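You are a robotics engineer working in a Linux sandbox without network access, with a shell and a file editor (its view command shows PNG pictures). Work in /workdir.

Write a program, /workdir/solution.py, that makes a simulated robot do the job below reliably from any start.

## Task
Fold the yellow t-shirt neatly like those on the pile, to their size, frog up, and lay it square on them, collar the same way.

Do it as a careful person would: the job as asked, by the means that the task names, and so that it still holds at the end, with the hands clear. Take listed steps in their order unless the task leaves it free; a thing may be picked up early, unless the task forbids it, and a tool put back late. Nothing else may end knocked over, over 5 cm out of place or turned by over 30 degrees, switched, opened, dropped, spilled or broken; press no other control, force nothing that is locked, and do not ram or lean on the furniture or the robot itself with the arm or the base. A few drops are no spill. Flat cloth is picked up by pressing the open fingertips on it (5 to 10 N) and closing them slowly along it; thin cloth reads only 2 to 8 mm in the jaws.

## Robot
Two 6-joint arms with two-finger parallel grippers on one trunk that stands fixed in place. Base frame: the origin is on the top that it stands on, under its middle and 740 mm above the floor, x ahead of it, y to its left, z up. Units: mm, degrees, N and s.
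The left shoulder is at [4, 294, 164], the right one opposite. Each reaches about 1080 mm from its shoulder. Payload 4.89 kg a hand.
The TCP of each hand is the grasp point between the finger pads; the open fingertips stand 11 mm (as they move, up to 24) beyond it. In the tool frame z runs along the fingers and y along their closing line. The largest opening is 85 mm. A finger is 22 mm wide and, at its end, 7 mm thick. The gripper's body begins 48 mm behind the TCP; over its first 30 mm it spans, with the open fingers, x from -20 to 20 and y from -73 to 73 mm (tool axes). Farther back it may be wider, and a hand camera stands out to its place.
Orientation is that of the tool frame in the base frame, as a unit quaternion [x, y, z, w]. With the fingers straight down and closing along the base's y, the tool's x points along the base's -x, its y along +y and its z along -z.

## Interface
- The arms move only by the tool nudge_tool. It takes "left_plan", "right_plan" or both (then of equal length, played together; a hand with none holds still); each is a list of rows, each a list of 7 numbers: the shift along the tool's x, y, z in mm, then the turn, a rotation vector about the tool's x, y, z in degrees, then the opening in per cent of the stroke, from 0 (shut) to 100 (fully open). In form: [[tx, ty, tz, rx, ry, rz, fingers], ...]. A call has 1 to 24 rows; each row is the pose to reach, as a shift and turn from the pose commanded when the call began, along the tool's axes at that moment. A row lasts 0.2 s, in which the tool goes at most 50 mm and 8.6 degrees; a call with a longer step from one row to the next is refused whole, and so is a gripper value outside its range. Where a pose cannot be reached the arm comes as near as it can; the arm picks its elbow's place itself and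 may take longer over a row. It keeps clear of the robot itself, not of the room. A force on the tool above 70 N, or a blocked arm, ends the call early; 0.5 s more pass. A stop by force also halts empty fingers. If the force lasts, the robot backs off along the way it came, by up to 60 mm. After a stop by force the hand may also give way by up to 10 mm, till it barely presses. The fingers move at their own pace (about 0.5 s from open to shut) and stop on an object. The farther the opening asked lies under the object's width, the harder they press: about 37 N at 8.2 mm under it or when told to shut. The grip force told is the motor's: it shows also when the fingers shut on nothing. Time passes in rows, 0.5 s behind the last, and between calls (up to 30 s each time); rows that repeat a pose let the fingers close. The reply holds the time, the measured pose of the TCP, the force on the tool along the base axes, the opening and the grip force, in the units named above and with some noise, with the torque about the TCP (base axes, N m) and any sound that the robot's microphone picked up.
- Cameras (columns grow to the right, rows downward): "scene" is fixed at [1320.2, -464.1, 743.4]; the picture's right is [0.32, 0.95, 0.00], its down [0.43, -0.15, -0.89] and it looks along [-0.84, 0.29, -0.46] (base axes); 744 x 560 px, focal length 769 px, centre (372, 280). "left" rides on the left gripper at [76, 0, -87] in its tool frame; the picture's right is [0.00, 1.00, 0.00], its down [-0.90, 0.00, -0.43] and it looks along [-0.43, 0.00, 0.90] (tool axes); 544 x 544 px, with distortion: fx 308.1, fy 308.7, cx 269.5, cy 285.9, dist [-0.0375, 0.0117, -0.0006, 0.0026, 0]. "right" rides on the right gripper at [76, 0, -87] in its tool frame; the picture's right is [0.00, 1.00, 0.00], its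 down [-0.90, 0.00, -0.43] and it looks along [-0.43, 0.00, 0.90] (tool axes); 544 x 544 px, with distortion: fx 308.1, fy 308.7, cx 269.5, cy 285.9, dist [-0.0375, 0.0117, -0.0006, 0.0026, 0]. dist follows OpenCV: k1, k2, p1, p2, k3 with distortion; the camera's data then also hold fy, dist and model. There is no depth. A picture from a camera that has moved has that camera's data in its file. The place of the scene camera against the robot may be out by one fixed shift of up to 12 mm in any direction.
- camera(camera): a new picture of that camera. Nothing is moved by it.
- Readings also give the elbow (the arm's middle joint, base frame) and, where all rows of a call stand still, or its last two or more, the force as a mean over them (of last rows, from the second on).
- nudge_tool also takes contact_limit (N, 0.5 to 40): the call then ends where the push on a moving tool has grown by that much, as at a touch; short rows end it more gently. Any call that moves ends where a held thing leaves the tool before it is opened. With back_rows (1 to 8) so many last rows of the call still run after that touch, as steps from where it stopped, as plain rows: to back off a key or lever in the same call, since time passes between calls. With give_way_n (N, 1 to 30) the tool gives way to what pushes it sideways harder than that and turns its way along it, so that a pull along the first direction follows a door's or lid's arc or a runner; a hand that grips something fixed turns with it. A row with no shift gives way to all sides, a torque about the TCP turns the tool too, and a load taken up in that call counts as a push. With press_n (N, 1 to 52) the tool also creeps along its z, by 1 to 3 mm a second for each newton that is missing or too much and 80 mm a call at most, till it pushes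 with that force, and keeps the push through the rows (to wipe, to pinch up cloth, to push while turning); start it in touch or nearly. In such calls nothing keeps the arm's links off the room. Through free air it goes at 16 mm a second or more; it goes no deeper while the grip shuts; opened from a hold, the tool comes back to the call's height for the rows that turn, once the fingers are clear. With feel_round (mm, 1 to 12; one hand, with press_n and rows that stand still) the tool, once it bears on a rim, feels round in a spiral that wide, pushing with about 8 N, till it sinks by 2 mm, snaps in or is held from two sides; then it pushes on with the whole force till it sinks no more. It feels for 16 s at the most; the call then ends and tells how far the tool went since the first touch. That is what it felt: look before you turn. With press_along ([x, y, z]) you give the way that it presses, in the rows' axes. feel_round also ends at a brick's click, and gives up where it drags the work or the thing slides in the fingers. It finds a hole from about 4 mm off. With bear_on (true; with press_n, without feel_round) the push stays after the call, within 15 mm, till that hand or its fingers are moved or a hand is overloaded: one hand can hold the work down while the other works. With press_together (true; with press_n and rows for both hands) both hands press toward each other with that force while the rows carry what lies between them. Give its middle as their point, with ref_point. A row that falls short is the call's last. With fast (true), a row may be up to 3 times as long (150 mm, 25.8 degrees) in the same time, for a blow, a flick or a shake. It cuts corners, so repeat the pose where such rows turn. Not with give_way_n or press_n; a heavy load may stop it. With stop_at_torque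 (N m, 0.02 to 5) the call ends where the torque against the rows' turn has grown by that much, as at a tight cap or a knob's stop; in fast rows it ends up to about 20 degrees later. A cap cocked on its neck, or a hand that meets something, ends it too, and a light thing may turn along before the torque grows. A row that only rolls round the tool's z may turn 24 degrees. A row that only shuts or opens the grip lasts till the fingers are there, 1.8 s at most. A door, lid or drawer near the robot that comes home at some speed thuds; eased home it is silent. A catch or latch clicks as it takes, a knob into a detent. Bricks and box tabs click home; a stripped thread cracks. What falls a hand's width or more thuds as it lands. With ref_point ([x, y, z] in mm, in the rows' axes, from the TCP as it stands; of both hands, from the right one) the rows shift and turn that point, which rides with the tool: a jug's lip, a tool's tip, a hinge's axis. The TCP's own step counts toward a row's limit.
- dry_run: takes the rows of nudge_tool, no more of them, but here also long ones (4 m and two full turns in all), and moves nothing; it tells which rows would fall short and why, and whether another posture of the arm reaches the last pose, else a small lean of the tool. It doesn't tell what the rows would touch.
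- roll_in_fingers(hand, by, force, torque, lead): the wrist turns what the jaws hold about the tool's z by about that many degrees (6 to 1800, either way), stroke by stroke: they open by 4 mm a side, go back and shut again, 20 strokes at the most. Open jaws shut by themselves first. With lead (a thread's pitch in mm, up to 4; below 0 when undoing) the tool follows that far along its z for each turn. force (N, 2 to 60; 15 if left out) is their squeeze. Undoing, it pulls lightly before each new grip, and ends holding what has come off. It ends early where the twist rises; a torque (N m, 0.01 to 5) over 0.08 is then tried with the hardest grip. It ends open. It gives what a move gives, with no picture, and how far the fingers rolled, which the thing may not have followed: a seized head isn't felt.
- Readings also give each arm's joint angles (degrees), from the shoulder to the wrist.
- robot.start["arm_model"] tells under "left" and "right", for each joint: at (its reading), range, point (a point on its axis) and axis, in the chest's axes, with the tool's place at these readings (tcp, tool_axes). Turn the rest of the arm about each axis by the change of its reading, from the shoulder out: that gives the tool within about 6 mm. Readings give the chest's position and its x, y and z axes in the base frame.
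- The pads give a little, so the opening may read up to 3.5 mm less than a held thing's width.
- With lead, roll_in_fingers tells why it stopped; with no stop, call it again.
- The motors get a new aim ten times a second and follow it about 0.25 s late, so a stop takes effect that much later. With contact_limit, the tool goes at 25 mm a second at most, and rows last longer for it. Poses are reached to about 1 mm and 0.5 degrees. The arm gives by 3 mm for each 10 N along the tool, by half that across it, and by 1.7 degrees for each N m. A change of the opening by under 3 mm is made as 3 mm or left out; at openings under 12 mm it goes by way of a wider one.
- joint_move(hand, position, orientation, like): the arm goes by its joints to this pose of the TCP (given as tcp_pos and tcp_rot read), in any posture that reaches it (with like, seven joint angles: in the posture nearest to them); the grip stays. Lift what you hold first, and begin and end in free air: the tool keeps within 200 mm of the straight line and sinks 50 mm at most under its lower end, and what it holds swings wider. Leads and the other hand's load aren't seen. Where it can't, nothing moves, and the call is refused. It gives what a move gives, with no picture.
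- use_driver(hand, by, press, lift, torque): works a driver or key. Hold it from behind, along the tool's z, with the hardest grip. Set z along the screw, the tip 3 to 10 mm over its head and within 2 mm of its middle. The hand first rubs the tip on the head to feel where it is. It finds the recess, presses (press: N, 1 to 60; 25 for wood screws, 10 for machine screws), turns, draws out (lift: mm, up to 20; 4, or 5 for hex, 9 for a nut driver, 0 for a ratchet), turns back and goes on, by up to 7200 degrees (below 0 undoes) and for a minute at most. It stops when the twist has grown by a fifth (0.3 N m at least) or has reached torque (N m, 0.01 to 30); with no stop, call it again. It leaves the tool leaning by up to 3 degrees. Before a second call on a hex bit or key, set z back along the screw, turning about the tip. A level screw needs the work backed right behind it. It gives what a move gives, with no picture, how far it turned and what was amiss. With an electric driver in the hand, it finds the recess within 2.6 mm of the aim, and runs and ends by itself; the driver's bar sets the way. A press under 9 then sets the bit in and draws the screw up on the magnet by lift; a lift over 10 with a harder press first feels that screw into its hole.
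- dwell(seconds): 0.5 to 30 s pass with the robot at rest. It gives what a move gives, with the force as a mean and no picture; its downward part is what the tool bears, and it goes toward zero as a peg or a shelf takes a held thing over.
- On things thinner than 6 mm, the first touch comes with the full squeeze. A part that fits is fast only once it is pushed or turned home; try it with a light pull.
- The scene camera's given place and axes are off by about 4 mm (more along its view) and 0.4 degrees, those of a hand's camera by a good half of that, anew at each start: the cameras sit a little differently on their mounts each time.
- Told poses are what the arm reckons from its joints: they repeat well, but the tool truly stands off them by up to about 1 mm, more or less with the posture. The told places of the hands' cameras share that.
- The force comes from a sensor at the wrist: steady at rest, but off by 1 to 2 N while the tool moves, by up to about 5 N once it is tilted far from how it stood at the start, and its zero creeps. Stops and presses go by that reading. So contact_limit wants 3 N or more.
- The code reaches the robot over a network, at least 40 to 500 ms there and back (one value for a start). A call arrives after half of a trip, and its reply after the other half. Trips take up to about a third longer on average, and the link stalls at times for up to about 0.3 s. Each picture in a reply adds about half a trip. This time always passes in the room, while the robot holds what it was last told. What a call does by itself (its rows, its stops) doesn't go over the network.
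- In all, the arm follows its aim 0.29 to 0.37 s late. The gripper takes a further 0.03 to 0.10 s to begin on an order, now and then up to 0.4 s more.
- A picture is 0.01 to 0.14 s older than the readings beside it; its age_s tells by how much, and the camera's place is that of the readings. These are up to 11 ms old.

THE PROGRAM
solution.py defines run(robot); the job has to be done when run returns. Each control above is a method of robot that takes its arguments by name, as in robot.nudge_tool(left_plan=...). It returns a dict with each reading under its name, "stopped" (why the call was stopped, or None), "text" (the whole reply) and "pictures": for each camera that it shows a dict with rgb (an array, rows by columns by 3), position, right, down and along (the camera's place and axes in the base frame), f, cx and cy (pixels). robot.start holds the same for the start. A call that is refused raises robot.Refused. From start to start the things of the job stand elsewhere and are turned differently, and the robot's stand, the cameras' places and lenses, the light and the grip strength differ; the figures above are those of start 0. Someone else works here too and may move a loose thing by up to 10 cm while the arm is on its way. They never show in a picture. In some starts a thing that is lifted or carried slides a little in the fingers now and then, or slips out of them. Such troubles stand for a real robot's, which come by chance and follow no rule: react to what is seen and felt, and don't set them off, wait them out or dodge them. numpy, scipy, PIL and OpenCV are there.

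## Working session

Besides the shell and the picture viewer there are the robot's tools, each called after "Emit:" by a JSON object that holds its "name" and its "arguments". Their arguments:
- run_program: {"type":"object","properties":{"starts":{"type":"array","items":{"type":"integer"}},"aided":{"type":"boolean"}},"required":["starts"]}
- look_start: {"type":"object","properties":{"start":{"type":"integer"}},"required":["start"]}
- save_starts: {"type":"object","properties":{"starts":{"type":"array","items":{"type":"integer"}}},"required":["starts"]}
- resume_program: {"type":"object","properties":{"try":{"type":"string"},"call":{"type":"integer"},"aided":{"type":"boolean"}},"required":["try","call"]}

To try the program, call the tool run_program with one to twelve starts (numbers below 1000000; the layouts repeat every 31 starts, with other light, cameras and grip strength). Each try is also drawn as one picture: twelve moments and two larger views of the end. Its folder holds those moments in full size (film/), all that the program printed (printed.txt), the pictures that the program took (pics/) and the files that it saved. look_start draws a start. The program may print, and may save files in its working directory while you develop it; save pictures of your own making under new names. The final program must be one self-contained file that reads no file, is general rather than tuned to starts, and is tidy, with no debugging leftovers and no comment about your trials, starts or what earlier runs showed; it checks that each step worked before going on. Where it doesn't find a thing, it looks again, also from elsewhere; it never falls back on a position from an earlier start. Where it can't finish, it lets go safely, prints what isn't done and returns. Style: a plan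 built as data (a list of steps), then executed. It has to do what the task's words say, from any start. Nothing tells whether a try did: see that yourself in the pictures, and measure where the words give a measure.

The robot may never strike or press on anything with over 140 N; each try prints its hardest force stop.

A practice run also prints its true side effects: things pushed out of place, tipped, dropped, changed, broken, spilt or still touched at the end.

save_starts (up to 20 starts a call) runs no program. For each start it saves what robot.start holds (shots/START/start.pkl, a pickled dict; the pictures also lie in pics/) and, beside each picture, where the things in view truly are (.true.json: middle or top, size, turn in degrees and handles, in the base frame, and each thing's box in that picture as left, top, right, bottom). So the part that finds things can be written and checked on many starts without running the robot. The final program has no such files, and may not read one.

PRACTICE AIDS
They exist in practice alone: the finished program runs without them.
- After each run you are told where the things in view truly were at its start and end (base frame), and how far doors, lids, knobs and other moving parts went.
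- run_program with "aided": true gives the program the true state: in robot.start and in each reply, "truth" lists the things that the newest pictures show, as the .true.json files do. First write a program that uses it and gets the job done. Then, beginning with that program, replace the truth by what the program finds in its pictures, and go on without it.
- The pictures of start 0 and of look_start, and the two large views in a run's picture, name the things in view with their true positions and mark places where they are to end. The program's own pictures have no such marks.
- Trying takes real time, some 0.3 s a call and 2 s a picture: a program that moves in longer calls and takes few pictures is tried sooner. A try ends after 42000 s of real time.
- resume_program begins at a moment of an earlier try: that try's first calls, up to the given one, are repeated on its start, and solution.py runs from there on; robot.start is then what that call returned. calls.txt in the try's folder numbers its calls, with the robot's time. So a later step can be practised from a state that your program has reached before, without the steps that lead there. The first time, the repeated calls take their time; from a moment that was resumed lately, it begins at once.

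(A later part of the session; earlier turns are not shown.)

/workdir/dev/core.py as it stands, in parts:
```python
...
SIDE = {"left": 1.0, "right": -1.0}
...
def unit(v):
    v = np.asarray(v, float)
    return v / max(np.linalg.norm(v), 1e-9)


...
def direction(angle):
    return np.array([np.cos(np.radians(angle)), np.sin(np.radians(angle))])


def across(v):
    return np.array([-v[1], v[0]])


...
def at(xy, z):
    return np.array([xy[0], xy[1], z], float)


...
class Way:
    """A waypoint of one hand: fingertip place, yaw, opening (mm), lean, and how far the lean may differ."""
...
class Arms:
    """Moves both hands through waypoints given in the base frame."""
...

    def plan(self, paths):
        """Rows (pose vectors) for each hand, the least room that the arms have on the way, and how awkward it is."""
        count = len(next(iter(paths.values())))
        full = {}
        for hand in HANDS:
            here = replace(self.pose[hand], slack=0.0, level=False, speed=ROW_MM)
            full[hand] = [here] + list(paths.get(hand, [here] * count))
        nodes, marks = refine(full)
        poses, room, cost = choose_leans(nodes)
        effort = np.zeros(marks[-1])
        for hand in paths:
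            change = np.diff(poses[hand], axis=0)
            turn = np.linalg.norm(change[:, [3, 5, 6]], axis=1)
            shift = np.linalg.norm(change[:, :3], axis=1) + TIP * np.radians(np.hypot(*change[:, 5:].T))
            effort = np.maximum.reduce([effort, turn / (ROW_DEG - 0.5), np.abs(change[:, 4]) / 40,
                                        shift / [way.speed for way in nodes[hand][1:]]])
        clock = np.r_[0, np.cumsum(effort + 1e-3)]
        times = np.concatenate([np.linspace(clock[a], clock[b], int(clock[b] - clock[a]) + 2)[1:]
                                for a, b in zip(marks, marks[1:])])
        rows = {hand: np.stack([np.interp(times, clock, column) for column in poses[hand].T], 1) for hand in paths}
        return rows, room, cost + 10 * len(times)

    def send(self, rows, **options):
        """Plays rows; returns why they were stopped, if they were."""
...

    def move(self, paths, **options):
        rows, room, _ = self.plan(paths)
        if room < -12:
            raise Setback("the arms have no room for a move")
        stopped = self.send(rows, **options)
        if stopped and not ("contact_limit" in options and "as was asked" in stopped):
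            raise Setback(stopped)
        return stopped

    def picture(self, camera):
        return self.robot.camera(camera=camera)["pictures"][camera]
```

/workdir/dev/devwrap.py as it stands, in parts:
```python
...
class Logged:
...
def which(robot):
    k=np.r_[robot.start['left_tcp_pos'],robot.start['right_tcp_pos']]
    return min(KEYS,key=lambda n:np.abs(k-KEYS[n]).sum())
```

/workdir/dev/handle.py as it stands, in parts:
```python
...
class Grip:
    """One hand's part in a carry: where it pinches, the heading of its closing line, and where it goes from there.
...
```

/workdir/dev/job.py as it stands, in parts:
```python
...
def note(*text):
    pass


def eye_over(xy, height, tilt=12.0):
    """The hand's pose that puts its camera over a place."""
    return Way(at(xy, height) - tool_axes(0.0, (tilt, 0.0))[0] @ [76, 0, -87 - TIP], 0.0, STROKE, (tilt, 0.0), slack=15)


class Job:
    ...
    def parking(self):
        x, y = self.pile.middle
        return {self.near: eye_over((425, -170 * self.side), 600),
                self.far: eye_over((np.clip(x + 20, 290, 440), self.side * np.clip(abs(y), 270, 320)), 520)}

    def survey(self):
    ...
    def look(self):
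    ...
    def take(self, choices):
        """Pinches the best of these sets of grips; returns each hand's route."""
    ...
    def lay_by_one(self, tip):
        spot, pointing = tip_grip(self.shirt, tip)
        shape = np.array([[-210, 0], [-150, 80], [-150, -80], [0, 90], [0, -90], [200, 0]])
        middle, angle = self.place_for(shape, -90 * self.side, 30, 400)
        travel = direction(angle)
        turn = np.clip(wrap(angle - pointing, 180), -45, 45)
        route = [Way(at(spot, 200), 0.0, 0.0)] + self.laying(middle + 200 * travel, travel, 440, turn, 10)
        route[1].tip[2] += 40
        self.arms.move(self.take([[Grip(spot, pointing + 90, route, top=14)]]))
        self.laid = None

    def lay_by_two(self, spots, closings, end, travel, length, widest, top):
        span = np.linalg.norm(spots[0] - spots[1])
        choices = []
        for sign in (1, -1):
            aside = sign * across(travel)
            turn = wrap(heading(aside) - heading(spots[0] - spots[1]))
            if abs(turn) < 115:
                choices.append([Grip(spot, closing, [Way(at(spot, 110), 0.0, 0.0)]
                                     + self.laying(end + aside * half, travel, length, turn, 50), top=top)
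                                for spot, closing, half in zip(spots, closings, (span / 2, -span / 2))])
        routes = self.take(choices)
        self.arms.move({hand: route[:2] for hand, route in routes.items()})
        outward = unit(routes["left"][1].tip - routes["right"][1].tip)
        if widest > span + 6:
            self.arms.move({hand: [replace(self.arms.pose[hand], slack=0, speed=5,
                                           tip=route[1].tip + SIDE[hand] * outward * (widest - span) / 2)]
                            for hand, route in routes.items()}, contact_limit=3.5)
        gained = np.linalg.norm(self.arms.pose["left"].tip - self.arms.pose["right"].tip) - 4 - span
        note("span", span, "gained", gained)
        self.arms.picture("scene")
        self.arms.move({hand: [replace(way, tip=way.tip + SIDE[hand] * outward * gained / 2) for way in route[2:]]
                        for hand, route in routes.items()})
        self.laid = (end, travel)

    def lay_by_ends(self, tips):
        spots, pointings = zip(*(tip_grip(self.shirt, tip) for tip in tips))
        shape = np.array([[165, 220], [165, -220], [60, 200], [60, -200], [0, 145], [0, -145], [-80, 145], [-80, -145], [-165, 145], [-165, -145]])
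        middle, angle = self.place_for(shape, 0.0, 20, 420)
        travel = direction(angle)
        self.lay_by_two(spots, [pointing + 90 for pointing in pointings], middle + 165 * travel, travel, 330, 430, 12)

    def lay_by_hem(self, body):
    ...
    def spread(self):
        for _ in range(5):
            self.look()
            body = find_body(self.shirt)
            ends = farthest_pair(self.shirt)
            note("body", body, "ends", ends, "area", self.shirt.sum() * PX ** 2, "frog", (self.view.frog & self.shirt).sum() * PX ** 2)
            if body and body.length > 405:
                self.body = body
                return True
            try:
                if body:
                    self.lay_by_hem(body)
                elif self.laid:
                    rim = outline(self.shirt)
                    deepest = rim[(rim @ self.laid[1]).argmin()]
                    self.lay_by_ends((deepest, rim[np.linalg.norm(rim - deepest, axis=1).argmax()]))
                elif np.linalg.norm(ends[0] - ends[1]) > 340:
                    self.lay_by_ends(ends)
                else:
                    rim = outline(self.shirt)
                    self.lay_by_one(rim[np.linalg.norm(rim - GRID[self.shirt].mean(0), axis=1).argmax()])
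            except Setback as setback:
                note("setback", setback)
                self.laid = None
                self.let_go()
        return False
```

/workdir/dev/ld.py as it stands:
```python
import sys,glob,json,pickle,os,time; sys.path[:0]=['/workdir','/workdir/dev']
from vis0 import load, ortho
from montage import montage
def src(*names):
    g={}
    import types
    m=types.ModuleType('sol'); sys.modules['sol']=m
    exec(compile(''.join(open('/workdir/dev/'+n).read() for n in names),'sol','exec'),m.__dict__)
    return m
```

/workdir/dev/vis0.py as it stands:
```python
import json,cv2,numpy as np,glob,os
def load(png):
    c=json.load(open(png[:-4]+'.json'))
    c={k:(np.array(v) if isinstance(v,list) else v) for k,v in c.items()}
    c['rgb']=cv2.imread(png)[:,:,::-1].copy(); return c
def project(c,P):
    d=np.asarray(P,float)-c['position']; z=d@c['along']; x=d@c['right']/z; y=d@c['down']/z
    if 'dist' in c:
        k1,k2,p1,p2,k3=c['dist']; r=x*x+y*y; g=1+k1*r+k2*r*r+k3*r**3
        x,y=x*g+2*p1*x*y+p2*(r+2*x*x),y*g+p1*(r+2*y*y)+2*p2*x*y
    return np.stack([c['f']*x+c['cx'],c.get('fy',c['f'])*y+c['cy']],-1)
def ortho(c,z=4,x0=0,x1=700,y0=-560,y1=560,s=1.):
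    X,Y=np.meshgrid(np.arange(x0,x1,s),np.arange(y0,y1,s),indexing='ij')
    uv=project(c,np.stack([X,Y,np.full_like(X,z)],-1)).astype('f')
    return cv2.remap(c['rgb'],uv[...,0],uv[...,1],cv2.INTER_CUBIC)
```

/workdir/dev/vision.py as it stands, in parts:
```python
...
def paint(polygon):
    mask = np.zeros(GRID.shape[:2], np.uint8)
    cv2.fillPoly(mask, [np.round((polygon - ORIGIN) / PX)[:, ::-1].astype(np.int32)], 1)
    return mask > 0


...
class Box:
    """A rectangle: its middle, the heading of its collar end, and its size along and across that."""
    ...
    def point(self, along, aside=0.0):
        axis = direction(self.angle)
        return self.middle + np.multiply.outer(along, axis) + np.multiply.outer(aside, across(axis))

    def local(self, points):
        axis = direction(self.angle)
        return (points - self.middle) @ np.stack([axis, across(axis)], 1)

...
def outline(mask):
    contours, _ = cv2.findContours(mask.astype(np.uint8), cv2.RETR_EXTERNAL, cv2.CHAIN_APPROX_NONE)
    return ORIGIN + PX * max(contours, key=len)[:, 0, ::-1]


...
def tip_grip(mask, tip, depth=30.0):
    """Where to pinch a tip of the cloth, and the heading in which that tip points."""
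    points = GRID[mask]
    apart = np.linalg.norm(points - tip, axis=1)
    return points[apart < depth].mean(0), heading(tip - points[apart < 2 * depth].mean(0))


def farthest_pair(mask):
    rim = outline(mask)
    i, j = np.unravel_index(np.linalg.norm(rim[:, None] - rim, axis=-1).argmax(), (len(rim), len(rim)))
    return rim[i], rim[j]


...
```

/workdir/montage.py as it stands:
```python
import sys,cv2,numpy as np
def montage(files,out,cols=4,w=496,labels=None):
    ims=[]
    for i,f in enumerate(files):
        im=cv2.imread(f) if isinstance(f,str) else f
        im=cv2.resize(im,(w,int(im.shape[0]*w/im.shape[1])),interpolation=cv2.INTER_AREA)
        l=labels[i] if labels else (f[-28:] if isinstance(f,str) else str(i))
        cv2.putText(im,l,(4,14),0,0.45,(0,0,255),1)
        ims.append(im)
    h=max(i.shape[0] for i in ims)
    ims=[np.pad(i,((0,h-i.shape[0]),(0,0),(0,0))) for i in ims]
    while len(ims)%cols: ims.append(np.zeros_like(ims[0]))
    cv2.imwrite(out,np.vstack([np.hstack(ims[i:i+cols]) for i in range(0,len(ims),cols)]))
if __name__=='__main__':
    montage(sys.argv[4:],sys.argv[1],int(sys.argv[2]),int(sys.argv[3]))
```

```bash
cd /workdir; cat > dev/fake.py <<'E'
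import sys; sys.path.insert(0,'/workdir/dev')
from ld import *
import numpy as np, cv2
from scipy.spatial.transform import Rotation as Rot
class Refused(Exception): pass
class Fake:
    Refused=Refused
    def __init__(s,n):
        s.start=pickle.load(open(f'/workdir/shots/{n}/start.pkl','rb')); s.o=dict(s.start); s.o['t']=0.; s.o['stopped']=None; s.trace=[]
    def nudge_tool(s,**kw):
        o=dict(s.o)
        for h in ('left','right'):
            if h+'_plan' not in kw: continue
            P=np.array(kw[h+'_plan']); assert 1<=len(P)<=24
            Q=np.r_[np.zeros((1,6)),P[:,:6]]
            d=np.linalg.norm(np.diff(Q[:,:3],axis=0),axis=1); R=Rot.from_rotvec(Q[:,3:],degrees=True); a=np.degrees((R[:-1].inv()*R[1:]).magnitude())
            if d.max()>50 or a.max()>8.6: raise Refused(f'step {d.max():.1f} {a.max():.1f}')
            R0=Rot.from_quat(o[h+'_tcp_rot'])
            o[h+'_tcp_pos']=list(np.array(o[h+'_tcp_pos'])+R0.apply(P[-1,:3])); o[h+'_tcp_rot']=list((R0*R[-1]).as_quat())
            o[h+'_gripper_width']=max(3.,P[-1,6]*.85); n=len(P)
        o['t']+=0.2*n+0.7; s.o=o; return o
    def camera(s,camera): return {'pictures':{camera:None}}
def layouts():
    L={}
    known={0:(307,285,214),1:(163,-189,1),21:(286,-324,-31),22:(323,-313,-31),24:(254,-268,8),6:(284,313,202)}
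    for n in range(31):
        T=[t for g in glob.glob(f'/workdir/shots/{n}/pics/*.true.json') for t in json.load(open(g))['things']]
        p=[t for t in T if t['name'].startswith('folded')]; sh=[t for t in T if t['name']=='yellow t-shirt']
        p=(*p[0]['centre'][:2],p[0]['yaw']+90) if p else known.get(n)
        B=n in (1,2,12,15,16,17,21,22,24,29,30)
        edge=700 if B or n in(27,28) else 550 if n==26 else 600 if n in(5,7,20) else 645
        L[n]=(p,sh[0] if sh else None,edge)
    return L
if __name__=='__main__':
    for n,(p,s,e) in layouts().items(): print(n,p,s and s['centre'],e)
E
python3 dev/fake.py
```

```text
0 (307, 285, 214) [414.0, -74.0, 26.0] 645
1 (163, -189, 1) [229.0, 79.0, 26.0] 700
2 None [210.0, 71.0, 26.0] 700
3 (342.0, 301.0, 160.0) [345.0, -120.0, 26.0] 645
4 (309.0, 293.0, 162.0) [410.0, -81.0, 26.0] 645
5 (372.0, 277.0, 175.0) [263.0, -110.0, 26.0] 600
6 (284, 313, 202) [366.0, -32.0, 26.0] 645
7 (212.0, 213.0, 155.0) [281.0, -149.0, 26.0] 600
8 (374.0, 317.0, 198.0) [418.0, -143.0, 26.0] 645
9 (462.0, 187.0, 180.0) [369.0, -109.0, 26.0] 645
10 (424.0, 325.0, 199.0) [388.0, -61.0, 26.0] 645
11 (403.0, 326.0, 196.0) [311.0, -60.0, 26.0] 645
12 (313.0, -224.0, 24.0) [249.0, 74.0, 26.0] 700
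13 (428.0, 215.0, 212.0) [368.0, -141.0, 26.0] 645
14 (403.0, 187.0, 174.0) [295.0, -72.0, 26.0] 645
15 (285.0, -206.0, 27.0) [246.0, 119.0, 26.0] 700
16 (216.0, -214.0, -23.0) [223.0, 47.0, 26.0] 700
17 None [226.0, 77.0, 26.0] 700
18 (415.0, 320.0, 193.0) [405.0, -146.0, 26.0] 645
19 (380.0, 233.0, 160.0) [416.0, -54.0, 26.0] 645
20 (268.0, 255.0, 196.0) [231.0, -95.0, 26.0] 600
21 (286, -324, -31) [293.0, 128.0, 26.0] 700
22 (323, -313, -31) [245.0, 144.0, 26.0] 700
23 (294.0, 189.0, 184.0) [414.0, -135.0, 26.0] 645
24 (254, -268, 8) [213.0, 144.0, 26.0] 700
25 (398.0, 250.0, 175.0) [376.0, -158.0, 26.0] 645
26 (330.0, 169.0, 203.0) [288.0, -64.0, 26.0] 550
27 (417.0, 209.0, 167.0) [417.0, -71.0, 26.0] 700
28 (435.0, 227.0, 163.0) [441.0, -152.0, 26.0] 700
29 (281.0, -239.0, -3.0) [239.0, 140.0, 26.0] 700
30 None [231.0, 51.0, 26.0] 700
```

```bash
cd /workdir; cat > /tmp/t.py <<'E'
import sys; sys.path.insert(0,'/workdir/dev')
from fake import *
np.set_printoptions(precision=0,suppress=True,linewidth=220)
S=src('core.py','vision.py','handle.py','job.py')
out=[]
S.note=lambda *a: out.append(' '.join(map(str,a)))
op=S.Arms.plan
def move(self,paths,**o):
    rows,room,c=self.plan(paths)
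    if room<0: out.append('ROOM %.0f %s'%(room,{h:p[-1].tip for h,p in paths.items()}))
    self.send(rows,**o)
S.Arms.move=move
for n,(p,sh,edge) in layouts().items():
    if p is None or (len(sys.argv)>1 and str(n) not in sys.argv[1:]): continue
    out.clear(); f=Fake(n); j=S.Job(f); t0=time.time()
    j.arms.move({h:[S.eye_over((400,240*S.SIDE[h]),560)] for h in S.HANDS})
    j.pile=S.Box(np.array(p[:2],float),p[2],210,176,42); j.side=np.sign(p[1]); j.edge=edge
    park=lambda: j.arms.move({h:[w] for h,w in j.parking().items()})
    pf=j.place_for; last=[]
    def place(*a):
        r=pf(*a); last[:]=r; out.append(f'place {r[0]} {r[1]:.0f}'); return r
    j.place_for=place
    park(); j.shirt=S.paint(np.array(sh['corners'])[:,:2]); rim=S.outline(j.shirt)
    j.lay_by_one(np.array(sh['own_corners'][3][:2])+0*rim[0]) if 0 else j.lay_by_one(rim[np.linalg.norm(rim-sh['own_corners'][3][:2],axis=1).argmin()])
    park(); b=S.Box(last[0],last[1],0,0); j.shirt=S.paint(b.point(np.array([-195,-100,215,-100]),np.array([0,80,0,-80])))
    j.lay_by_ends(S.farthest_pair(j.shirt)); park()
    j.lay_by_hem(S.Box(last[0],last[1],340,290)); park()
    print(n,p,'t=%.0f cpu=%.1f'%(f.o['t'],time.time()-t0),' | '.join(o.split('{')[0] if o.startswith('take') else o for o in out if not o.startswith('span')))
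E
python3 /tmp/t.py 2>&1 | tail -40
```

```text
0 (307, 285, 214) t=57 cpu=4.9 place [400. -10.] -90 | take cost 485 room 30  | place [410. -20.] 0 | take cost 663 room 9  | ROOM -9 {'right': array([ 195., -235.,  350.]), 'left': array([195., 195., 350.])} | place [390. -30.] 0 | take cost 627 room 12 
1 (163, -189, 1) t=56 cpu=4.5 place [400.   0.] 90 | take cost 491 room 10  | place [450.  10.] 5 | take cost 595 room 11  | place [420.  70.] 180 | take cost 776 room 11 
3 (342.0, 301.0, 160.0) t=57 cpu=4.3 place [400. -60.] -90 | take cost 494 room 27  | place [420.  -0.] 0 | take cost 629 room 15  | place [400. -30.] 0 | take cost 611 room 10 
4 (309.0, 293.0, 162.0) t=56 cpu=4.2 place [410. -10.] -95 | take cost 494 room 41  | place [420.  -0.] 0 | take cost 622 room 14  | place [390.  -0.] 0 | take cost 611 room 10 
5 (372.0, 277.0, 175.0) t=57 cpu=4.5 place [400. -60.] -90 | take cost 524 room 11  | place [420. -50.] 0 | take cost 636 room 11  | ROOM -0 {'right': array([ 205., -265.,  350.]), 'left': array([205., 165., 350.])} | place [360. -60.] -5 | take cost 675 room 9 
6 (284, 313, 202) t=57 cpu=4.6 place [400.   0.] -90 | take cost 478 room 11  | place [420.   0.] 0 | take cost 630 room 12  | place [390.   0.] 0 | take cost 611 room 10 
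7 (212.0, 213.0, 155.0) t=58 cpu=5.1 place [410. -20.] -90 | take cost 513 room 9  | place [400. -60.] 5 | take cost 650 room 12  | ROOM -0 {'right': array([ 205., -293.,  350.]), 'left': array([167., 135., 350.])} | place [360. -80.] 0 | take cost 690 room 12 
8 (374.0, 317.0, 198.0) t=57 cpu=4.7 place [400. -20.] -90 | take cost 499 room 37  | place [420.  -0.] 0 | take cost 631 room 12  | place [390.  -0.] 0 | take cost 611 room 10 
9 (462.0, 187.0, 180.0) t=55 cpu=4.9 place [ 360. -100.] -80 | take cost 465 room 16  | place [ 420. -130.] -5 | take cost 541 room 13  | ROOM -5 {'right': array([ 187., -325.,  350.]), 'left': array([225., 103., 350.])} | place [ 400. -140.] -10 | take cost 664 room 9 
10 (424.0, 325.0, 199.0) t=57 cpu=4.6 place [410. -20.] -90 | take cost 491 room 26  | place [420.  -0.] 0 | take cost 631 room 10  | place [400.  -0.] 0 | take cost 611 room 9 
11 (403.0, 326.0, 196.0) t=57 cpu=4.3 place [410. -10.] -90 | take cost 501 room 14  | place [420.  -0.] 0 | take cost 630 room 10  | place [390.  -0.] 0 | take cost 611 room 10 
12 (313.0, -224.0, 24.0) t=57 cpu=4.4 place [410.  80.] 95 | take cost 499 room 24  | place [410.  60.] 0 | take cost 647 room 11  | place [390. 110.] 175 | take cost 650 room 11 
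13 (428.0, 215.0, 212.0) t=56 cpu=4.5 place [ 370. -100.] -80 | take cost 499 room 15  | place [420. -80.] -5 | take cost 591 room 11  | place [ 400. -100.] -5 | take cost 627 room 11 
14 (403.0, 187.0, 174.0) t=56 cpu=4.3 place [ 390. -140.] -85 | take cost 487 room 13  | place [450. -90.] -5 | take cost 540 room 12  | place [ 400. -130.] -5 | take cost 626 room 11 
15 (285.0, -206.0, 27.0) t=56 cpu=4.5 place [400. 100.] 90 | take cost 475 room 19  | place [400.  80.] -5 | take cost 633 room 8  | ROOM -2 {'right': array([ 167., -115.,  350.]), 'left': array([205., 313., 350.])} | place [410. 140.] 175 | take cost 575 room 11 
16 (216.0, -214.0, -23.0) t=57 cpu=4.1 place [410.  20.] 90 | take cost 502 room 11  | place [420.  50.] 0 | take cost 642 room 10  | ROOM -0 {'right': array([ 205., -165.,  350.]), 'left': array([205., 265., 350.])} | place [430. 100.] 180 | take cost 645 room 11 
18 (415.0, 320.0, 193.0) t=58 cpu=4.1 place [400. -20.] -90 | take cost 509 room 37  | place [420.  -0.] 0 | take cost 631 room 12  | place [400. -10.] 0 | take cost 603 room 10 
19 (380.0, 233.0, 160.0) t=57 cpu=4.3 place [ 380. -100.] -85 | take cost 453 room 29  | place [420. -60.] -5 | take cost 606 room 9  | place [ 390. -110.] 0 | take cost 611 room 12 
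20 (268.0, 255.0, 196.0) t=58 cpu=4.4 place [410. -10.] -95 | take cost 563 room 14  | place [420. -20.] 0 | take cost 640 room 11  | ROOM -1 {'right': array([ 205., -235.,  350.]), 'left': array([205., 195., 350.])} | place [360. -30.] 0 | take cost 665 room 10 
21 (286, -324, -31) t=57 cpu=4.6 place [400.   0.] 90 | take cost 497 room 23  | place [420.   0.] 0 | take cost 630 room 12  | place [420.  30.] 180 | take cost 909 room 10 
22 (323, -313, -31) t=57 cpu=4.9 place [400.   0.] 90 | take cost 508 room 23  | place [420.   0.] 0 | take cost 630 room 12  | place [430.  60.] 180 | take cost 813 room 10 
23 (294.0, 189.0, 184.0) t=57 cpu=4.8 place [420. -90.] -95 | take cost 489 room 21  | place [420. -70.] 5 | take cost 591 room 12  | ROOM -4 {'right': array([ 225., -303.,  350.]), 'left': array([187., 125., 350.])} | place [400. -80.] 0 | take cost 595 room 11 
24 (254, -268, 8) t=57 cpu=4.6 place [400.  20.] 90 | take cost 496 room 21  | place [420.  20.] 0 | take cost 636 room 11  | ROOM -1 {'right': array([ 205., -195.,  350.]), 'left': array([205., 235., 350.])} | place [400.  70.] 175 | take cost 748 room 10 
25 (398.0, 250.0, 175.0) t=57 cpu=4.8 place [390. -80.] -90 | take cost 499 room 38  | place [420. -80.] 0 | take cost 586 room 13  | place [400. -70.] -5 | take cost 664 room 8 
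26 (330.0, 169.0, 203.0) t=58 cpu=4.9 place [ 410. -130.] -95 | take cost 489 room 10  | place [ 370. -130.] 0 | take cost 616 room 11  | ROOM -9 {'right': array([ 155., -345.,  350.]), 'left': array([155.,  85., 350.])} | place [ 310. -120.] -15 | take cost 832 room 8 
27 (417.0, 209.0, 167.0) t=56 cpu=4.4 place [ 390. -120.] -90 | take cost 474 room 31  | place [460. -80.] -5 | take cost 536 room 11  | place [ 410. -120.] -5 | take cost 601 room 10 
28 (435.0, 227.0, 163.0) t=56 cpu=4.5 place [390. -90.] -85 | take cost 482 room 12  | place [ 410. -110.] 0 | take cost 567 room 12  | ROOM -6 {'right': array([ 195., -325.,  350.]), 'left': array([195., 105., 350.])} | place [ 410. -110.] -5 | take cost 626 room 15 
29 (281.0, -239.0, -3.0) t=57 cpu=4.3 place [410.  40.] 95 | take cost 505 room 23  | place [420.  30.] 0 | take cost 653 room 10  | place [410. 100.] 175 | take cost 682 room 10 
```

```bash
cd /workdir; python3 - <<'E'
s=open('dev/core.py').read()
s=s.replace('''    def plan(self, paths):
        """Rows (pose vectors) for each hand, the least room that the arms have on the way, and how awkward it is."""''','''    def plan(self, paths, upto=None):
        """Rows (pose vectors) for each hand up to a waypoint, the arms' least room, and how awkward the paths are."""''')
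s=s.replace("for a, b in zip(marks, marks[1:])])","for a, b in zip(marks, marks[1:][:upto])])")
s=s.replace('''    def move(self, paths, **options):
        rows, room, _ = self.plan(paths)''','''    def move(self, paths, upto=None, **options):
        rows, room, _ = self.plan(paths, upto)''')
open('dev/core.py','w').write(s)
s=open('dev/job.py').read()
s=s.replace('''        self.arms.move({hand: route[:2] for hand, route in routes.items()})
        outward = unit(routes["left"][1].tip - routes["right"][1].tip)
        if widest > span + 6:
            self.arms.move({hand: [replace(self.arms.pose[hand], slack=0, speed=5,
                                           tip=route[1].tip + SIDE[hand] * outward * (widest - span) / 2)]
                            for hand, route in routes.items()}, contact_limit=3.5)
''','''        outward = unit(routes["left"][1].tip - routes["right"][1].tip)
        taut = {hand: replace(route[1], tip=route[1].tip + SIDE[hand] * outward * max(widest - span, 0) / 2)
                for hand, route in routes.items()}
        self.arms.move({hand: route[:2] + [taut[hand]] for hand, route in routes.items()}, upto=2)
        if widest > span + 6:
            self.arms.move({hand: [replace(way, lean=self.arms.pose[hand].lean, slack=0, speed=5)]
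                            for hand, way in taut.items()}, contact_limit=3.5)
''')
s=s.replace("[[-210, 0], [-150, 80], [-150, -80], [0, 90], [0, -90], [200, 0]]","[[-270, 60], [-270, -60], [-150, 80], [-150, -80], [0, 90], [0, -90], [200, 0]]")
open('dev/job.py','w').write(s)
E
cat > dev/r1.py <<'E'
def fold_side(job,body,sign,mode):
    out=across(direction(body.angle))*sign; f=90.
    loc=body.local(outline(job.shirt)); rim=outline(job.shirt)
    up=loc[:,0]>-20
    tip=rim[up][(loc[up,1]*sign).argmax()]
    spot,pointing=tip_grip(job.shirt,tip,35)
    al,a=body.local(spot)*[1,sign]
    hw=body.width/2; h0=-body.length/2
    # closing, opening, inset side, inset hem, release lean
    cl,op,si,hi,ln=[(90,28,18,18,45),(0,36,9,24,45),(45,32,14,14,45),(0,36,9,24,0)][mode]
    grips=[]
    for (x,a,closing,op,m) in ((h0+hi,hw-si,body.angle-sign*cl,op,op/2*np.sin(np.radians(cl))),(al,a,pointing+90,38,0)):
        r=a-f-m/2; P=lambda d,z: at(body.point(x,sign*d),z)
        route=[Way(P(a-0.3*r,0.7*r+8),0,0,-out*ln*.2,slack=21),Way(P(a-r,0.85*r+12),0,0,-out*ln*.5,slack=21),Way(P(a-1.7*r,0.5*r+14),0,0,-out*ln*.8,slack=21),
               Way(P(a-2*r,14),0,0,-out*ln,slack=14),Way(P(a-2*r,16),0,24,-out*ln,slack=14),Way(P(a-2*r-30,40),0,24,-out*ln,slack=21),Way(P(a-2*r-30,90),0,24)]
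        grips.append(Grip(body.point(x,sign*a),closing,route,op))
    routes=job.take([grips])
    job.arms.picture('left'); job.arms.picture('right')
    job.arms.move(routes,upto=4)
    job.arms.picture('left'); job.arms.picture('right'); job.arms.picture('scene')
    job.arms.move({h:r[4:] for h,r in routes.items()})
def run(robot):
    n=which(robot); note('start',n,time.time())
    job=Job(Logged(robot)); job.variant=[0,1,3,5,6,10,15,18,21,22,26,27].index(n)
    note('variant',job.variant)
    try:
        job.survey(); ok=job.spread(); print(ok)
        job.arms.picture('scene')
        if ok:
            fold_side(job,job.body,1,job.variant%4); job.look()
    except (Setback,robot.Refused) as e:
        note('END',repr(e)); print('END',repr(e))
    note('wall',time.time())
E
sed -i 's/def move(self,paths,\*\*o):/def move(self,paths,upto=None,**o):/; s/self.plan(paths)$/self.plan(paths,upto)/; s/S=src(.*/S=src("core.py","vision.py","handle.py","job.py","r1.py")/' /tmp/t.py
python3 - <<'E'
s=open('/tmp/t.py').read()
s=s.replace("    print(n,p,","""    b=S.Box(last[0],last[1],445,290); half=np.array([[-222, 145], [40, 145], [40, 195], [112, 225], [167, 135], [222, 55]]); j.shirt=S.paint(b.point(*np.r_[half,half[::-1]*[1,-1]].T)); S.fold_side(j,b,1,n%4); park()
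    print(n,p,""")
open('/tmp/t.py','w').write(s)
E
python3 /tmp/t.py 0 1 3 5 6 10 15 18 21 22 26 27; sed -i 's/for _ in range(5):/for _ in range(5):/' dev/job.py; ./mk.sh core.py vision.py handle.py job.py keys.py devwrap.py r1.py; python3 -c "import solution"
```

```text
0 (307, 285, 214) t=70 cpu=5.1 place [410. -90.] -95 | take cost 475 room 27  | place [410. -20.] 0 | take cost 670 room 9  | ROOM -9 {'right': array([ 195., -235.,  350.]), 'left': array([195., 195., 350.])} | place [390. -30.] 0 | take cost 627 room 12  | take cost 574 room 13 
1 (163, -189, 1) t=70 cpu=4.8 place [400.   0.] 90 | take cost 491 room 10  | place [450.  10.] 5 | take cost 595 room 11  | place [420.  70.] 180 | take cost 776 room 11  | take cost 563 room 23 
3 (342.0, 301.0, 160.0) t=70 cpu=5.6 place [ 400. -100.] -90 | take cost 484 room 31  | place [420.  -0.] 0 | take cost 641 room 10  | place [400. -30.] 0 | take cost 611 room 10  | take cost 379 room 14 
5 (372.0, 277.0, 175.0) t=71 cpu=5.9 place [ 400. -120.] -95 | take cost 501 room 20  | place [420. -50.] 0 | take cost 635 room 14  | ROOM -0 {'right': array([ 205., -265.,  350.]), 'left': array([205., 165., 350.])} | place [360. -60.] -5 | take cost 675 room 9  | take cost 587 room 12 
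6 (284, 313, 202) t=70 cpu=5.8 place [410. -60.] -90 | take cost 468 room 16  | place [420.   0.] 0 | take cost 630 room 15  | place [390.   0.] 0 | take cost 611 room 10  | take cost 562 room 22 
10 (424.0, 325.0, 199.0) t=70 cpu=5.5 place [380. -70.] -90 | take cost 481 room 25  | place [420.  -0.] 0 | take cost 628 room 11  | place [400.  -0.] 0 | take cost 611 room 9  | take cost 563 room 30 
15 (285.0, -206.0, 27.0) t=69 cpu=5.1 place [460.  20.] 100 | take cost 495 room 29  | place [400.  80.] -5 | take cost 627 room 9  | ROOM -2 {'right': array([ 167., -115.,  350.]), 'left': array([205., 313., 350.])} | place [410. 140.] 175 | take cost 575 room 11  | take cost 377 room 19 
18 (415.0, 320.0, 193.0) t=71 cpu=5.7 place [390. -80.] -85 | take cost 499 room 35  | place [420.  -0.] 0 | take cost 632 room 9  | place [400. -10.] 0 | take cost 603 room 10  | take cost 561 room 32 
21 (286, -324, -31) t=71 cpu=5.9 place [410.  50.] 90 | take cost 497 room 22  | place [420.   0.] 0 | take cost 630 room 14  | place [420.  30.] 180 | take cost 909 room 10  | take cost 563 room 29 
22 (323, -313, -31) t=70 cpu=5.3 place [420.  70.] 95 | take cost 498 room 25  | place [420.   0.] 0 | take cost 632 room 15  | place [430.  60.] 180 | take cost 813 room 10  | take cost 550 room 33 
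26 (330.0, 169.0, 203.0) t=72 cpu=5.5 place [ 430. -210.] -95 | take cost 535 room 9  | place [ 370. -130.] 0 | take cost 675 room 11  | ROOM -9 {'right': array([ 155., -345.,  350.]), 'left': array([155.,  85., 350.])} | place [ 310. -120.] -15 | take cost 832 room 8  | take cost 1550 room -9  | ROOM -9 {'right': array([116., -37.,  90.]), 'left': array([ 398., -201.,   90.])}
27 (417.0, 209.0, 167.0) t=70 cpu=5.3 place [ 380. -190.] -90 | take cost 493 room 15  | place [460. -80.] -5 | take cost 563 room 12  | place [ 410. -120.] -5 | take cost 601 room 10  | take cost 375 room 21 
```

```bash
cd /workdir; sed -i 's/self.place_for(shape, 0.0, 20, 420)/self.place_for(shape, 0.0, 20, 445)/' dev/job.py; ./mk.sh core.py vision.py handle.py job.py keys.py devwrap.py r1.py; python3 -c "import solution"
```

```text
(no output)
```

Emit:
{"name": "run_program", "arguments": {"starts": [0,1,3,5,6,10,15,18,21,22,26,27], "aided": true}}

```text
start 0: the program ran to its end; ended at 61 s after 17 calls; force stops 0; side effects: party tee is still touched; picture: runs/007_start0/film.png
truly, at the start (base frame, mm): yellow t-shirt middle [414.0, -74.0, 26.0], its own corners (two of the hem, then the upper outer ends) [[395.0, -73.0, 1.0], [445.0, -117.0, 1.0], [477.0, -145.0, 5.0], [329.0, -24.0, 1.0]], the middle of its top edge [450.0, -183.0, 1.0], 24% lying open; empty portion cup middle [534.0, -584.0, 15.0], turned 90.0 degrees; empty portion cup middle [590.0, -610.0, 15.0], turned 90.0 degrees; empty portion cup middle [450.0, -616.0, 15.0], turned 90.0 degrees; empty baking case middle [580.0, -720.0, 15.0], turned 90.0 degrees; empty baking case middle [488.0, -706.0, 15.0], turned 90.0 degrees; sprinkle dish middle [320.0, -620.0, 23.0], turned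 90.0 degrees
truly, at the end (base frame, mm): yellow t-shirt middle [408.0, -121.0, 14.0], its own corners (two of the hem, then the upper outer ends) [[383.0, -60.0, 32.0], [492.0, 50.0, 2.0], [432.0, 14.0, 1.0], [384.0, -291.0, 25.0]], the middle of its top edge [340.0, -122.0, 39.0], 37% lying open; empty portion cup middle [534.0, -584.0, 15.0], turned 90.0 degrees; empty portion cup middle [450.0, -616.0, 15.0], turned 90.0 degrees; sprinkle dish middle [320.0, -620.0, 23.0], turned 90.0 degrees; folded yellow t-shirt middle [299.0, 287.0, 31.0], turned 125.0 degrees; folded yellow t-shirt middle [297.0, 298.0, 10.0], turned 122.0 degrees; empty baking case middle [488.0, -706.0, 15.0], turned 90.0 degrees
solution.py:304: RuntimeWarning: overflow encountered in multiply
  return cv2.distanceTransform((~mask).astype(np.uint8), cv2.DIST_L2, 5) * PX <= mm
END Refused('the controller broke the call off; the robot may have moved')

start 1: the program ran to its end; ended at 139 s after 47 calls; force stops 0; side effects: none; picture: runs/007_start1/film.png
truly, at the start (base frame, mm): yellow t-shirt middle [229.0, 79.0, 26.0], its own corners (two of the hem, then the upper outer ends) [[245.0, 68.0, 1.0], [228.0, 133.0, 1.0], [217.0, 174.0, 5.0], [272.0, -10.0, 1.0]], the middle of its top edge [261.0, 190.0, 1.0], 24% lying open; lid middle [590.0, 645.0, 66.0], turned -90.0 degrees; sprinkle dish middle [280.0, 620.0, 23.0], turned -90.0 degrees; take-home box middle [590.0, 645.0, 34.0], turned -90.0 degrees; side plate middle [370.0, 760.0, 10.0], turned -90.0 degrees
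truly, at the end (base frame, mm): yellow t-shirt middle [454.0, 72.0, 5.0], its own corners (two of the hem, then the upper outer ends) [[662.0, 230.0, 8.0], [654.0, -54.0, 15.0], [345.0, -150.0, 6.0], [334.0, 286.0, 3.0]], the middle of its top edge [257.0, 74.0, 2.0], 92% lying open; lid middle [590.0, 645.0, 66.0], turned -90.0 degrees; take-home box middle [590.0, 645.0, 34.0], turned -90.0 degrees
solution.py:304: RuntimeWarning: overflow encountered in multiply
  return cv2.distanceTransform((~mask).astype(np.uint8), cv2.DIST_L2, 5) * PX <= mm
False

start 3: the program ran to its end; ended at 82 s after 35 calls; force stops 0; side effects: none; picture: runs/007_start3/film.png
truly, at the start (base frame, mm): yellow t-shirt middle [345.0, -120.0, 26.0], its own corners (two of the hem, then the upper outer ends) [[327.0, -114.0, 1.0], [363.0, -171.0, 1.0], [387.0, -206.0, 5.0], [276.0, -49.0, 1.0]], the middle of its top edge [350.0, -235.0, 1.0], 24% lying open; folded yellow t-shirt middle [342.0, 301.0, 31.0], turned 70.0 degrees; empty portion cup middle [534.0, -584.0, 15.0], turned 90.0 degrees; folded yellow t-shirt middle [348.0, 306.0, 10.0], turned 68.0 degrees
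truly, at the end (base frame, mm): yellow t-shirt middle [389.0, -64.0, 13.0], its own corners (two of the hem, then the upper outer ends) [[404.0, 180.0, 6.0], [427.0, 92.0, 2.0], [451.0, -129.0, 11.0], [315.0, -48.0, 1.0]], the middle of its top edge [327.0, -264.0, 2.0], 44% lying open; folded yellow t-shirt middle [342.0, 301.0, 31.0], turned 70.0 degrees; folded yellow t-shirt middle [348.0, 306.0, 10.0], turned 68.0 degrees; empty portion cup middle [534.0, -584.0, 15.0], turned 90.0 degrees; empty portion cup middle [450.0, -616.0, 15.0], turned 90.0 degrees; sprinkle dish middle [320.0, -620.0, 23.0], turned 90.0 degrees; empty portion cup middle [590.0, -610.0, 15.0], turned 90.0 degrees
solution.py:304: RuntimeWarning: overflow encountered in multiply
  return cv2.distanceTransform((~mask).astype(np.uint8), cv2.DIST_L2, 5) * PX <= mm
False

start 5: the program ran to its end; ended at 64 s after 17 calls; force stops 0; side effects: party tee is still touched; picture: runs/007_start5/film.png
truly, at the start (base frame, mm): yellow t-shirt middle [263.0, -110.0, 26.0], its own corners (two of the hem, then the upper outer ends) [[245.0, -107.0, 1.0], [291.0, -156.0, 1.0], [320.0, -186.0, 5.0], [182.0, -53.0, 1.0]], the middle of its top edge [289.0, -222.0, 1.0], 24% lying open; empty portion cup middle [484.0, -584.0, 15.0], turned 90.0 degrees; empty portion cup middle [540.0, -610.0, 15.0], turned 90.0 degrees; folded yellow t-shirt middle [372.0, 277.0, 31.0], turned 85.0 degrees; folded yellow t-shirt middle [374.0, 290.0, 10.0], turned 82.0 degrees; empty portion cup middle [400.0, -616.0, 15.0], turned 90.0 degrees; empty baking case middle [530.0, -720.0, 15.0], turned 90.0 degrees
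truly, at the end (base frame, mm): yellow t-shirt middle [403.0, -148.0, 15.0], its own corners (two of the hem, then the upper outer ends) [[451.0, -80.0, 33.0], [471.0, 4.0, 1.0], [381.0, -37.0, 1.0], [380.0, -327.0, 30.0]], the middle of its top edge [351.0, -142.0, 36.0], 36% lying open; folded yellow t-shirt middle [372.0, 277.0, 31.0], turned 85.0 degrees; folded yellow t-shirt middle [374.0, 290.0, 10.0], turned 82.0 degrees; sprinkle dish middle [270.0, -620.0, 23.0], turned 90.0 degrees
END Refused('the controller broke the call off; the robot may have moved')

start 6: the program ran to its end; ended at 116 s after 40 calls; force stops 0; side effects: none; picture: runs/007_start6/film.png
truly, at the start (base frame, mm): yellow t-shirt middle [366.0, -32.0, 26.0], its own corners (two of the hem, then the upper outer ends) [[348.0, -29.0, 1.0], [391.0, -80.0, 1.0], [418.0, -112.0, 5.0], [289.0, 29.0, 1.0]], the middle of its top edge [386.0, -146.0, 1.0], 24% lying open; empty portion cup middle [534.0, -584.0, 15.0], turned 90.0 degrees; empty portion cup middle [590.0, -610.0, 15.0], turned 90.0 degrees; empty portion cup middle [450.0, -616.0, 15.0], turned 90.0 degrees; empty baking case middle [488.0, -706.0, 15.0], turned 90.0 degrees; sprinkle dish middle [320.0, -620.0, 23.0], turned 90.0 degrees; empty baking case middle [580.0, -720.0, 15.0], turned 90.0 degrees; empty baking case middle [396.0, -732.0, 15.0], turned 90.0 degrees
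truly, at the end (base frame, mm): yellow t-shirt middle [537.0, -43.0, 12.0], its own corners (two of the hem, then the upper outer ends) [[585.0, 237.0, 17.0], [395.0, 33.0, 2.0], [613.0, -250.0, 21.0], [426.0, -80.0, 4.0]], the middle of its top edge [574.0, -196.0, 1.0], 42% lying open; folded yellow t-shirt middle [280.0, 315.0, 31.0], turned 112.0 degrees; folded yellow t-shirt middle [277.0, 323.0, 10.0], turned 110.0 degrees; empty portion cup middle [534.0, -584.0, 15.0], turned 90.0 degrees; empty portion cup middle [590.0, -610.0, 15.0], turned 90.0 degrees; empty portion cup middle [450.0, -616.0, 15.0], turned 90.0 degrees
solution.py:304: RuntimeWarning: overflow encountered in multiply
  return cv2.distanceTransform((~mask).astype(np.uint8), cv2.DIST_L2, 5) * PX <= mm
False

start 10: the program ran to its end; ended at 77 s after 35 calls; force stops 0; side effects: none; picture: runs/007_start10/film.png
truly, at the start (base frame, mm): yellow t-shirt middle [388.0, -61.0, 26.0], its own corners (two of the hem, then the upper outer ends) [[369.0, -57.0, 1.0], [411.0, -109.0, 1.0], [437.0, -142.0, 5.0], [313.0, 3.0, 1.0]], the middle of its top edge [403.0, -175.0, 1.0], 24% lying open; empty portion cup middle [534.0, -584.0, 15.0], turned 90.0 degrees; empty portion cup middle [590.0, -610.0, 15.0], turned 90.0 degrees; empty portion cup middle [450.0, -616.0, 15.0], turned 90.0 degrees; folded yellow t-shirt middle [424.0, 325.0, 31.0], turned 109.0 degrees; folded yellow t-shirt middle [422.0, 330.0, 10.0], turned 107.0 degrees; empty baking case middle [488.0, -706.0, 15.0], turned 90.0 degrees; sprinkle dish middle [320.0, -620.0, 23.0], turned 90.0 degrees; empty baking case middle [580.0, -720.0, 15.0], turned 90.0 degrees
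truly, at the end (base frame, mm): yellow t-shirt middle [387.0, -115.0, 11.0], its own corners (two of the hem, then the upper outer ends) [[446.0, -48.0, 22.0], [546.0, 21.0, 2.0], [336.0, 44.0, 1.0], [388.0, -311.0, 24.0]], the middle of its top edge [256.0, -130.0, 18.0], 51% lying open; folded yellow t-shirt middle [424.0, 325.0, 31.0], turned 109.0 degrees; folded yellow t-shirt middle [422.0, 330.0, 10.0], turned 107.0 degrees
solution.py:304: RuntimeWarning: overflow encountered in multiply
  return cv2.distanceTransform((~mask).astype(np.uint8), cv2.DIST_L2, 5) * PX <= mm
False

start 15: the program ran to its end; ended at 89 s after 44 calls; force stops 0; side effects: none; picture: runs/007_start15/film.png
truly, at the start (base frame, mm): yellow t-shirt middle [246.0, 119.0, 26.0], its own corners (two of the hem, then the upper outer ends) [[264.0, 113.0, 1.0], [228.0, 170.0, 1.0], [205.0, 205.0, 5.0], [313.0, 47.0, 1.0]], the middle of its top edge [243.0, 234.0, 1.0], 24% lying open; lid middle [590.0, 645.0, 66.0], turned -90.0 degrees; take-home box middle [590.0, 645.0, 34.0], turned -90.0 degrees; sprinkle dish middle [280.0, 620.0, 23.0], turned -90.0 degrees; side plate middle [370.0, 760.0, 10.0], turned -90.0 degrees; teaspoon middle [566.0, 793.0, 7.0], turned -4.0 degrees; folded yellow t-shirt middle [285.0, -206.0, 31.0], turned -63.0 degrees
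truly, at the end (base frame, mm): yellow t-shirt middle [501.0, 50.0, 7.0], its own corners (two of the hem, then the upper outer ends) [[299.0, 140.0, 11.0], [274.0, -32.0, 2.0], [578.0, -159.0, 2.0], [543.0, 8.0, 14.0]], the middle of its top edge [679.0, 50.0, 14.0], 65% lying open; folded yellow t-shirt middle [285.0, -206.0, 31.0], turned -63.0 degrees; folded yellow t-shirt middle [287.0, -218.0, 10.0], turned -65.0 degrees
solution.py:304: RuntimeWarning: overflow encountered in multiply
  return cv2.distanceTransform((~mask).astype(np.uint8), cv2.DIST_L2, 5) * PX <= mm
True

start 18: the program ran to its end; ended at 111 s after 44 calls; force stops 0; side effects: none; picture: runs/007_start18/film.png
truly, at the start (base frame, mm): yellow t-shirt middle [405.0, -146.0, 26.0], its own corners (two of the hem, then the upper outer ends) [[389.0, -136.0, 1.0], [408.0, -200.0, 1.0], [421.0, -240.0, 5.0], [359.0, -59.0, 1.0]], the middle of its top edge [377.0, -258.0, 1.0], 24% lying open; empty portion cup middle [534.0, -584.0, 15.0], turned 90.0 degrees; empty portion cup middle [590.0, -610.0, 15.0], turned 90.0 degrees; empty portion cup middle [450.0, -616.0, 15.0], turned 90.0 degrees; empty baking case middle [580.0, -720.0, 15.0], turned 90.0 degrees; empty baking case middle [488.0, -706.0, 15.0], turned 90.0 degrees; folded yellow t-shirt middle [415.0, 320.0, 31.0], turned 103.0 degrees; folded yellow t-shirt middle [413.0, 322.0, 10.0], turned 101.0 degrees; sprinkle dish middle [320.0, -620.0, 23.0], turned 90.0 degrees; empty baking case middle [396.0, -732.0, 15.0], turned 90.0 degrees
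truly, at the end (base frame, mm): yellow t-shirt middle [379.0, -46.0, 8.0], its own corners (two of the hem, then the upper outer ends) [[189.0, -155.0, 2.0], [180.0, 36.0, 18.0], [455.0, -9.0, 12.0], [461.0, -193.0, 1.0]], the middle of its top edge [568.0, 9.0, 2.0], 60% lying open; folded yellow t-shirt middle [415.0, 320.0, 31.0], turned 103.0 degrees; folded yellow t-shirt middle [413.0, 322.0, 10.0], turned 101.0 degrees
solution.py:304: RuntimeWarning: overflow encountered in multiply
  return cv2.distanceTransform((~mask).astype(np.uint8), cv2.DIST_L2, 5) * PX <= mm
True

start 21: the program ran to its end; ended at 84 s after 35 calls; force stops 0; side effects: none; picture: runs/007_start21/film.png
truly, at the start (base frame, mm): yellow t-shirt middle [293.0, 128.0, 26.0], its own corners (two of the hem, then the upper outer ends) [[310.0, 120.0, 1.0], [283.0, 181.0, 1.0], [265.0, 219.0, 5.0], [351.0, 47.0, 1.0]], the middle of its top edge [306.0, 243.0, 1.0], 24% lying open; lid middle [590.0, 645.0, 66.0], turned -90.0 degrees; take-home box middle [590.0, 645.0, 34.0], turned -90.0 degrees; sprinkle dish middle [280.0, 620.0, 23.0], turned -90.0 degrees; side plate middle [370.0, 760.0, 10.0], turned -90.0 degrees; teaspoon middle [566.0, 793.0, 7.0], turned -4.0 degrees
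truly, at the end (base frame, mm): yellow t-shirt middle [399.0, 73.0, 11.0], its own corners (two of the hem, then the upper outer ends) [[422.0, 8.0, 51.0], [237.0, -89.0, 2.0], [442.0, -65.0, 1.0], [417.0, 283.0, 15.0]], the middle of its top edge [493.0, 60.0, 24.0], 47% lying open; folded yellow t-shirt middle [294.0, -326.0, 31.0], turned -122.0 degrees; folded yellow t-shirt middle [287.0, -328.0, 10.0], turned -125.0 degrees; sprinkle dish middle [280.0, 620.0, 23.0], turned -90.0 degrees; lid middle [590.0, 645.0, 66.0], turned -90.0 degrees; take-home box middle [590.0, 645.0, 34.0], turned -90.0 degrees; empty portion cup middle [150.0, 616.0, 15.0], turned -90.0 degrees
solution.py:304: RuntimeWarning: overflow encountered in multiply
  return cv2.distanceTransform((~mask).astype(np.uint8), cv2.DIST_L2, 5) * PX <= mm
False

start 22: the program ran to its end; ended at 153 s after 60 calls; force stops 0; side effects: none; picture: runs/007_start22/film.png
truly, at the start (base frame, mm): yellow t-shirt middle [245.0, 144.0, 26.0], its own corners (two of the hem, then the upper outer ends) [[264.0, 139.0, 1.0], [223.0, 192.0, 1.0], [197.0, 226.0, 5.0], [320.0, 79.0, 1.0]], the middle of its top edge [231.0, 258.0, 1.0], 24% lying open; lid middle [590.0, 645.0, 66.0], turned -90.0 degrees
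truly, at the end (base frame, mm): yellow t-shirt middle [439.0, 94.0, 9.0], its own corners (two of the hem, then the upper outer ends) [[621.0, 224.0, 28.0], [600.0, 51.0, 13.0], [379.0, 8.0, 46.0], [347.0, 297.0, 1.0]], the middle of its top edge [241.0, 64.0, 3.0], 66% lying open; folded yellow t-shirt middle [327.0, -313.0, 31.0], turned -122.0 degrees; folded yellow t-shirt middle [319.0, -315.0, 10.0], turned -125.0 degrees
solution.py:304: RuntimeWarning: overflow encountered in multiply
  return cv2.distanceTransform((~mask).astype(np.uint8), cv2.DIST_L2, 5) * PX <= mm
True

start 26: the program ran to its end; ended at 115 s after 39 calls; force stops 0; side effects: none; picture: runs/007_start26/film.png
truly, at the start (base frame, mm): yellow t-shirt middle [288.0, -64.0, 26.0], its own corners (two of the hem, then the upper outer ends) [[269.0, -61.0, 1.0], [314.0, -110.0, 1.0], [343.0, -141.0, 5.0], [208.0, -5.0, 1.0]], the middle of its top edge [312.0, -176.0, 1.0], 24% lying open; folded yellow t-shirt middle [330.0, 169.0, 31.0], turned 113.0 degrees; folded yellow t-shirt middle [328.0, 178.0, 10.0], turned 111.0 degrees; empty portion cup middle [434.0, -584.0, 15.0], turned 90.0 degrees; empty portion cup middle [490.0, -610.0, 15.0], turned 90.0 degrees; empty portion cup middle [350.0, -616.0, 15.0], turned 90.0 degrees
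truly, at the end (base frame, mm): yellow t-shirt middle [457.0, -160.0, 12.0], its own corners (two of the hem, then the upper outer ends) [[508.0, 121.0, 5.0], [312.0, -77.0, 2.0], [534.0, -378.0, 13.0], [363.0, -201.0, 7.0]], the middle of its top edge [469.0, -309.0, 2.0], 41% lying open; empty portion cup middle [434.0, -584.0, 15.0], turned 90.0 degrees; empty portion cup middle [490.0, -610.0, 15.0], turned 90.0 degrees; folded yellow t-shirt middle [330.0, 169.0, 31.0], turned 113.0 degrees; folded yellow t-shirt middle [328.0, 178.0, 10.0], turned 111.0 degrees; empty portion cup middle [350.0, -616.0, 15.0], turned 90.0 degrees; empty baking case middle [388.0, -706.0, 15.0], turned 90.0 degrees
False

start 27: the program ran to its end; ended at 33 s after 19 calls; force stops 0; side effects: none; picture: runs/007_start27/film.png
truly, at the start (base frame, mm): yellow t-shirt middle [417.0, -71.0, 26.0], its own corners (two of the hem, then the upper outer ends) [[401.0, -59.0, 1.0], [418.0, -124.0, 1.0], [429.0, -165.0, 5.0], [374.0, 19.0, 1.0]], the middle of its top edge [385.0, -181.0, 1.0], 24% lying open; folded yellow t-shirt middle [417.0, 209.0, 31.0], turned 77.0 degrees; folded yellow t-shirt middle [421.0, 219.0, 10.0], turned 74.0 degrees; empty portion cup middle [584.0, -584.0, 15.0], turned 90.0 degrees; empty portion cup middle [640.0, -610.0, 15.0], turned 90.0 degrees; empty portion cup middle [500.0, -616.0, 15.0], turned 90.0 degrees; sprinkle dish middle [370.0, -620.0, 23.0], turned 90.0 degrees; empty baking case middle [538.0, -706.0, 15.0], turned 90.0 degrees; empty baking case middle [630.0, -720.0, 15.0], turned 90.0 degrees
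truly, at the end (base frame, mm): yellow t-shirt middle [373.0, -226.0, 14.0], its own corners (two of the hem, then the upper outer ends) [[432.0, -162.0, 31.0], [427.0, -40.0, 2.0], [353.0, -62.0, 1.0], [372.0, -401.0, 15.0]], the middle of its top edge [309.0, -235.0, 10.0], 41% lying open; folded yellow t-shirt middle [417.0, 209.0, 31.0], turned 77.0 degrees; folded yellow t-shirt middle [421.0, 219.0, 10.0], turned 74.0 degrees
END Setback('the shirt is not in sight')
```

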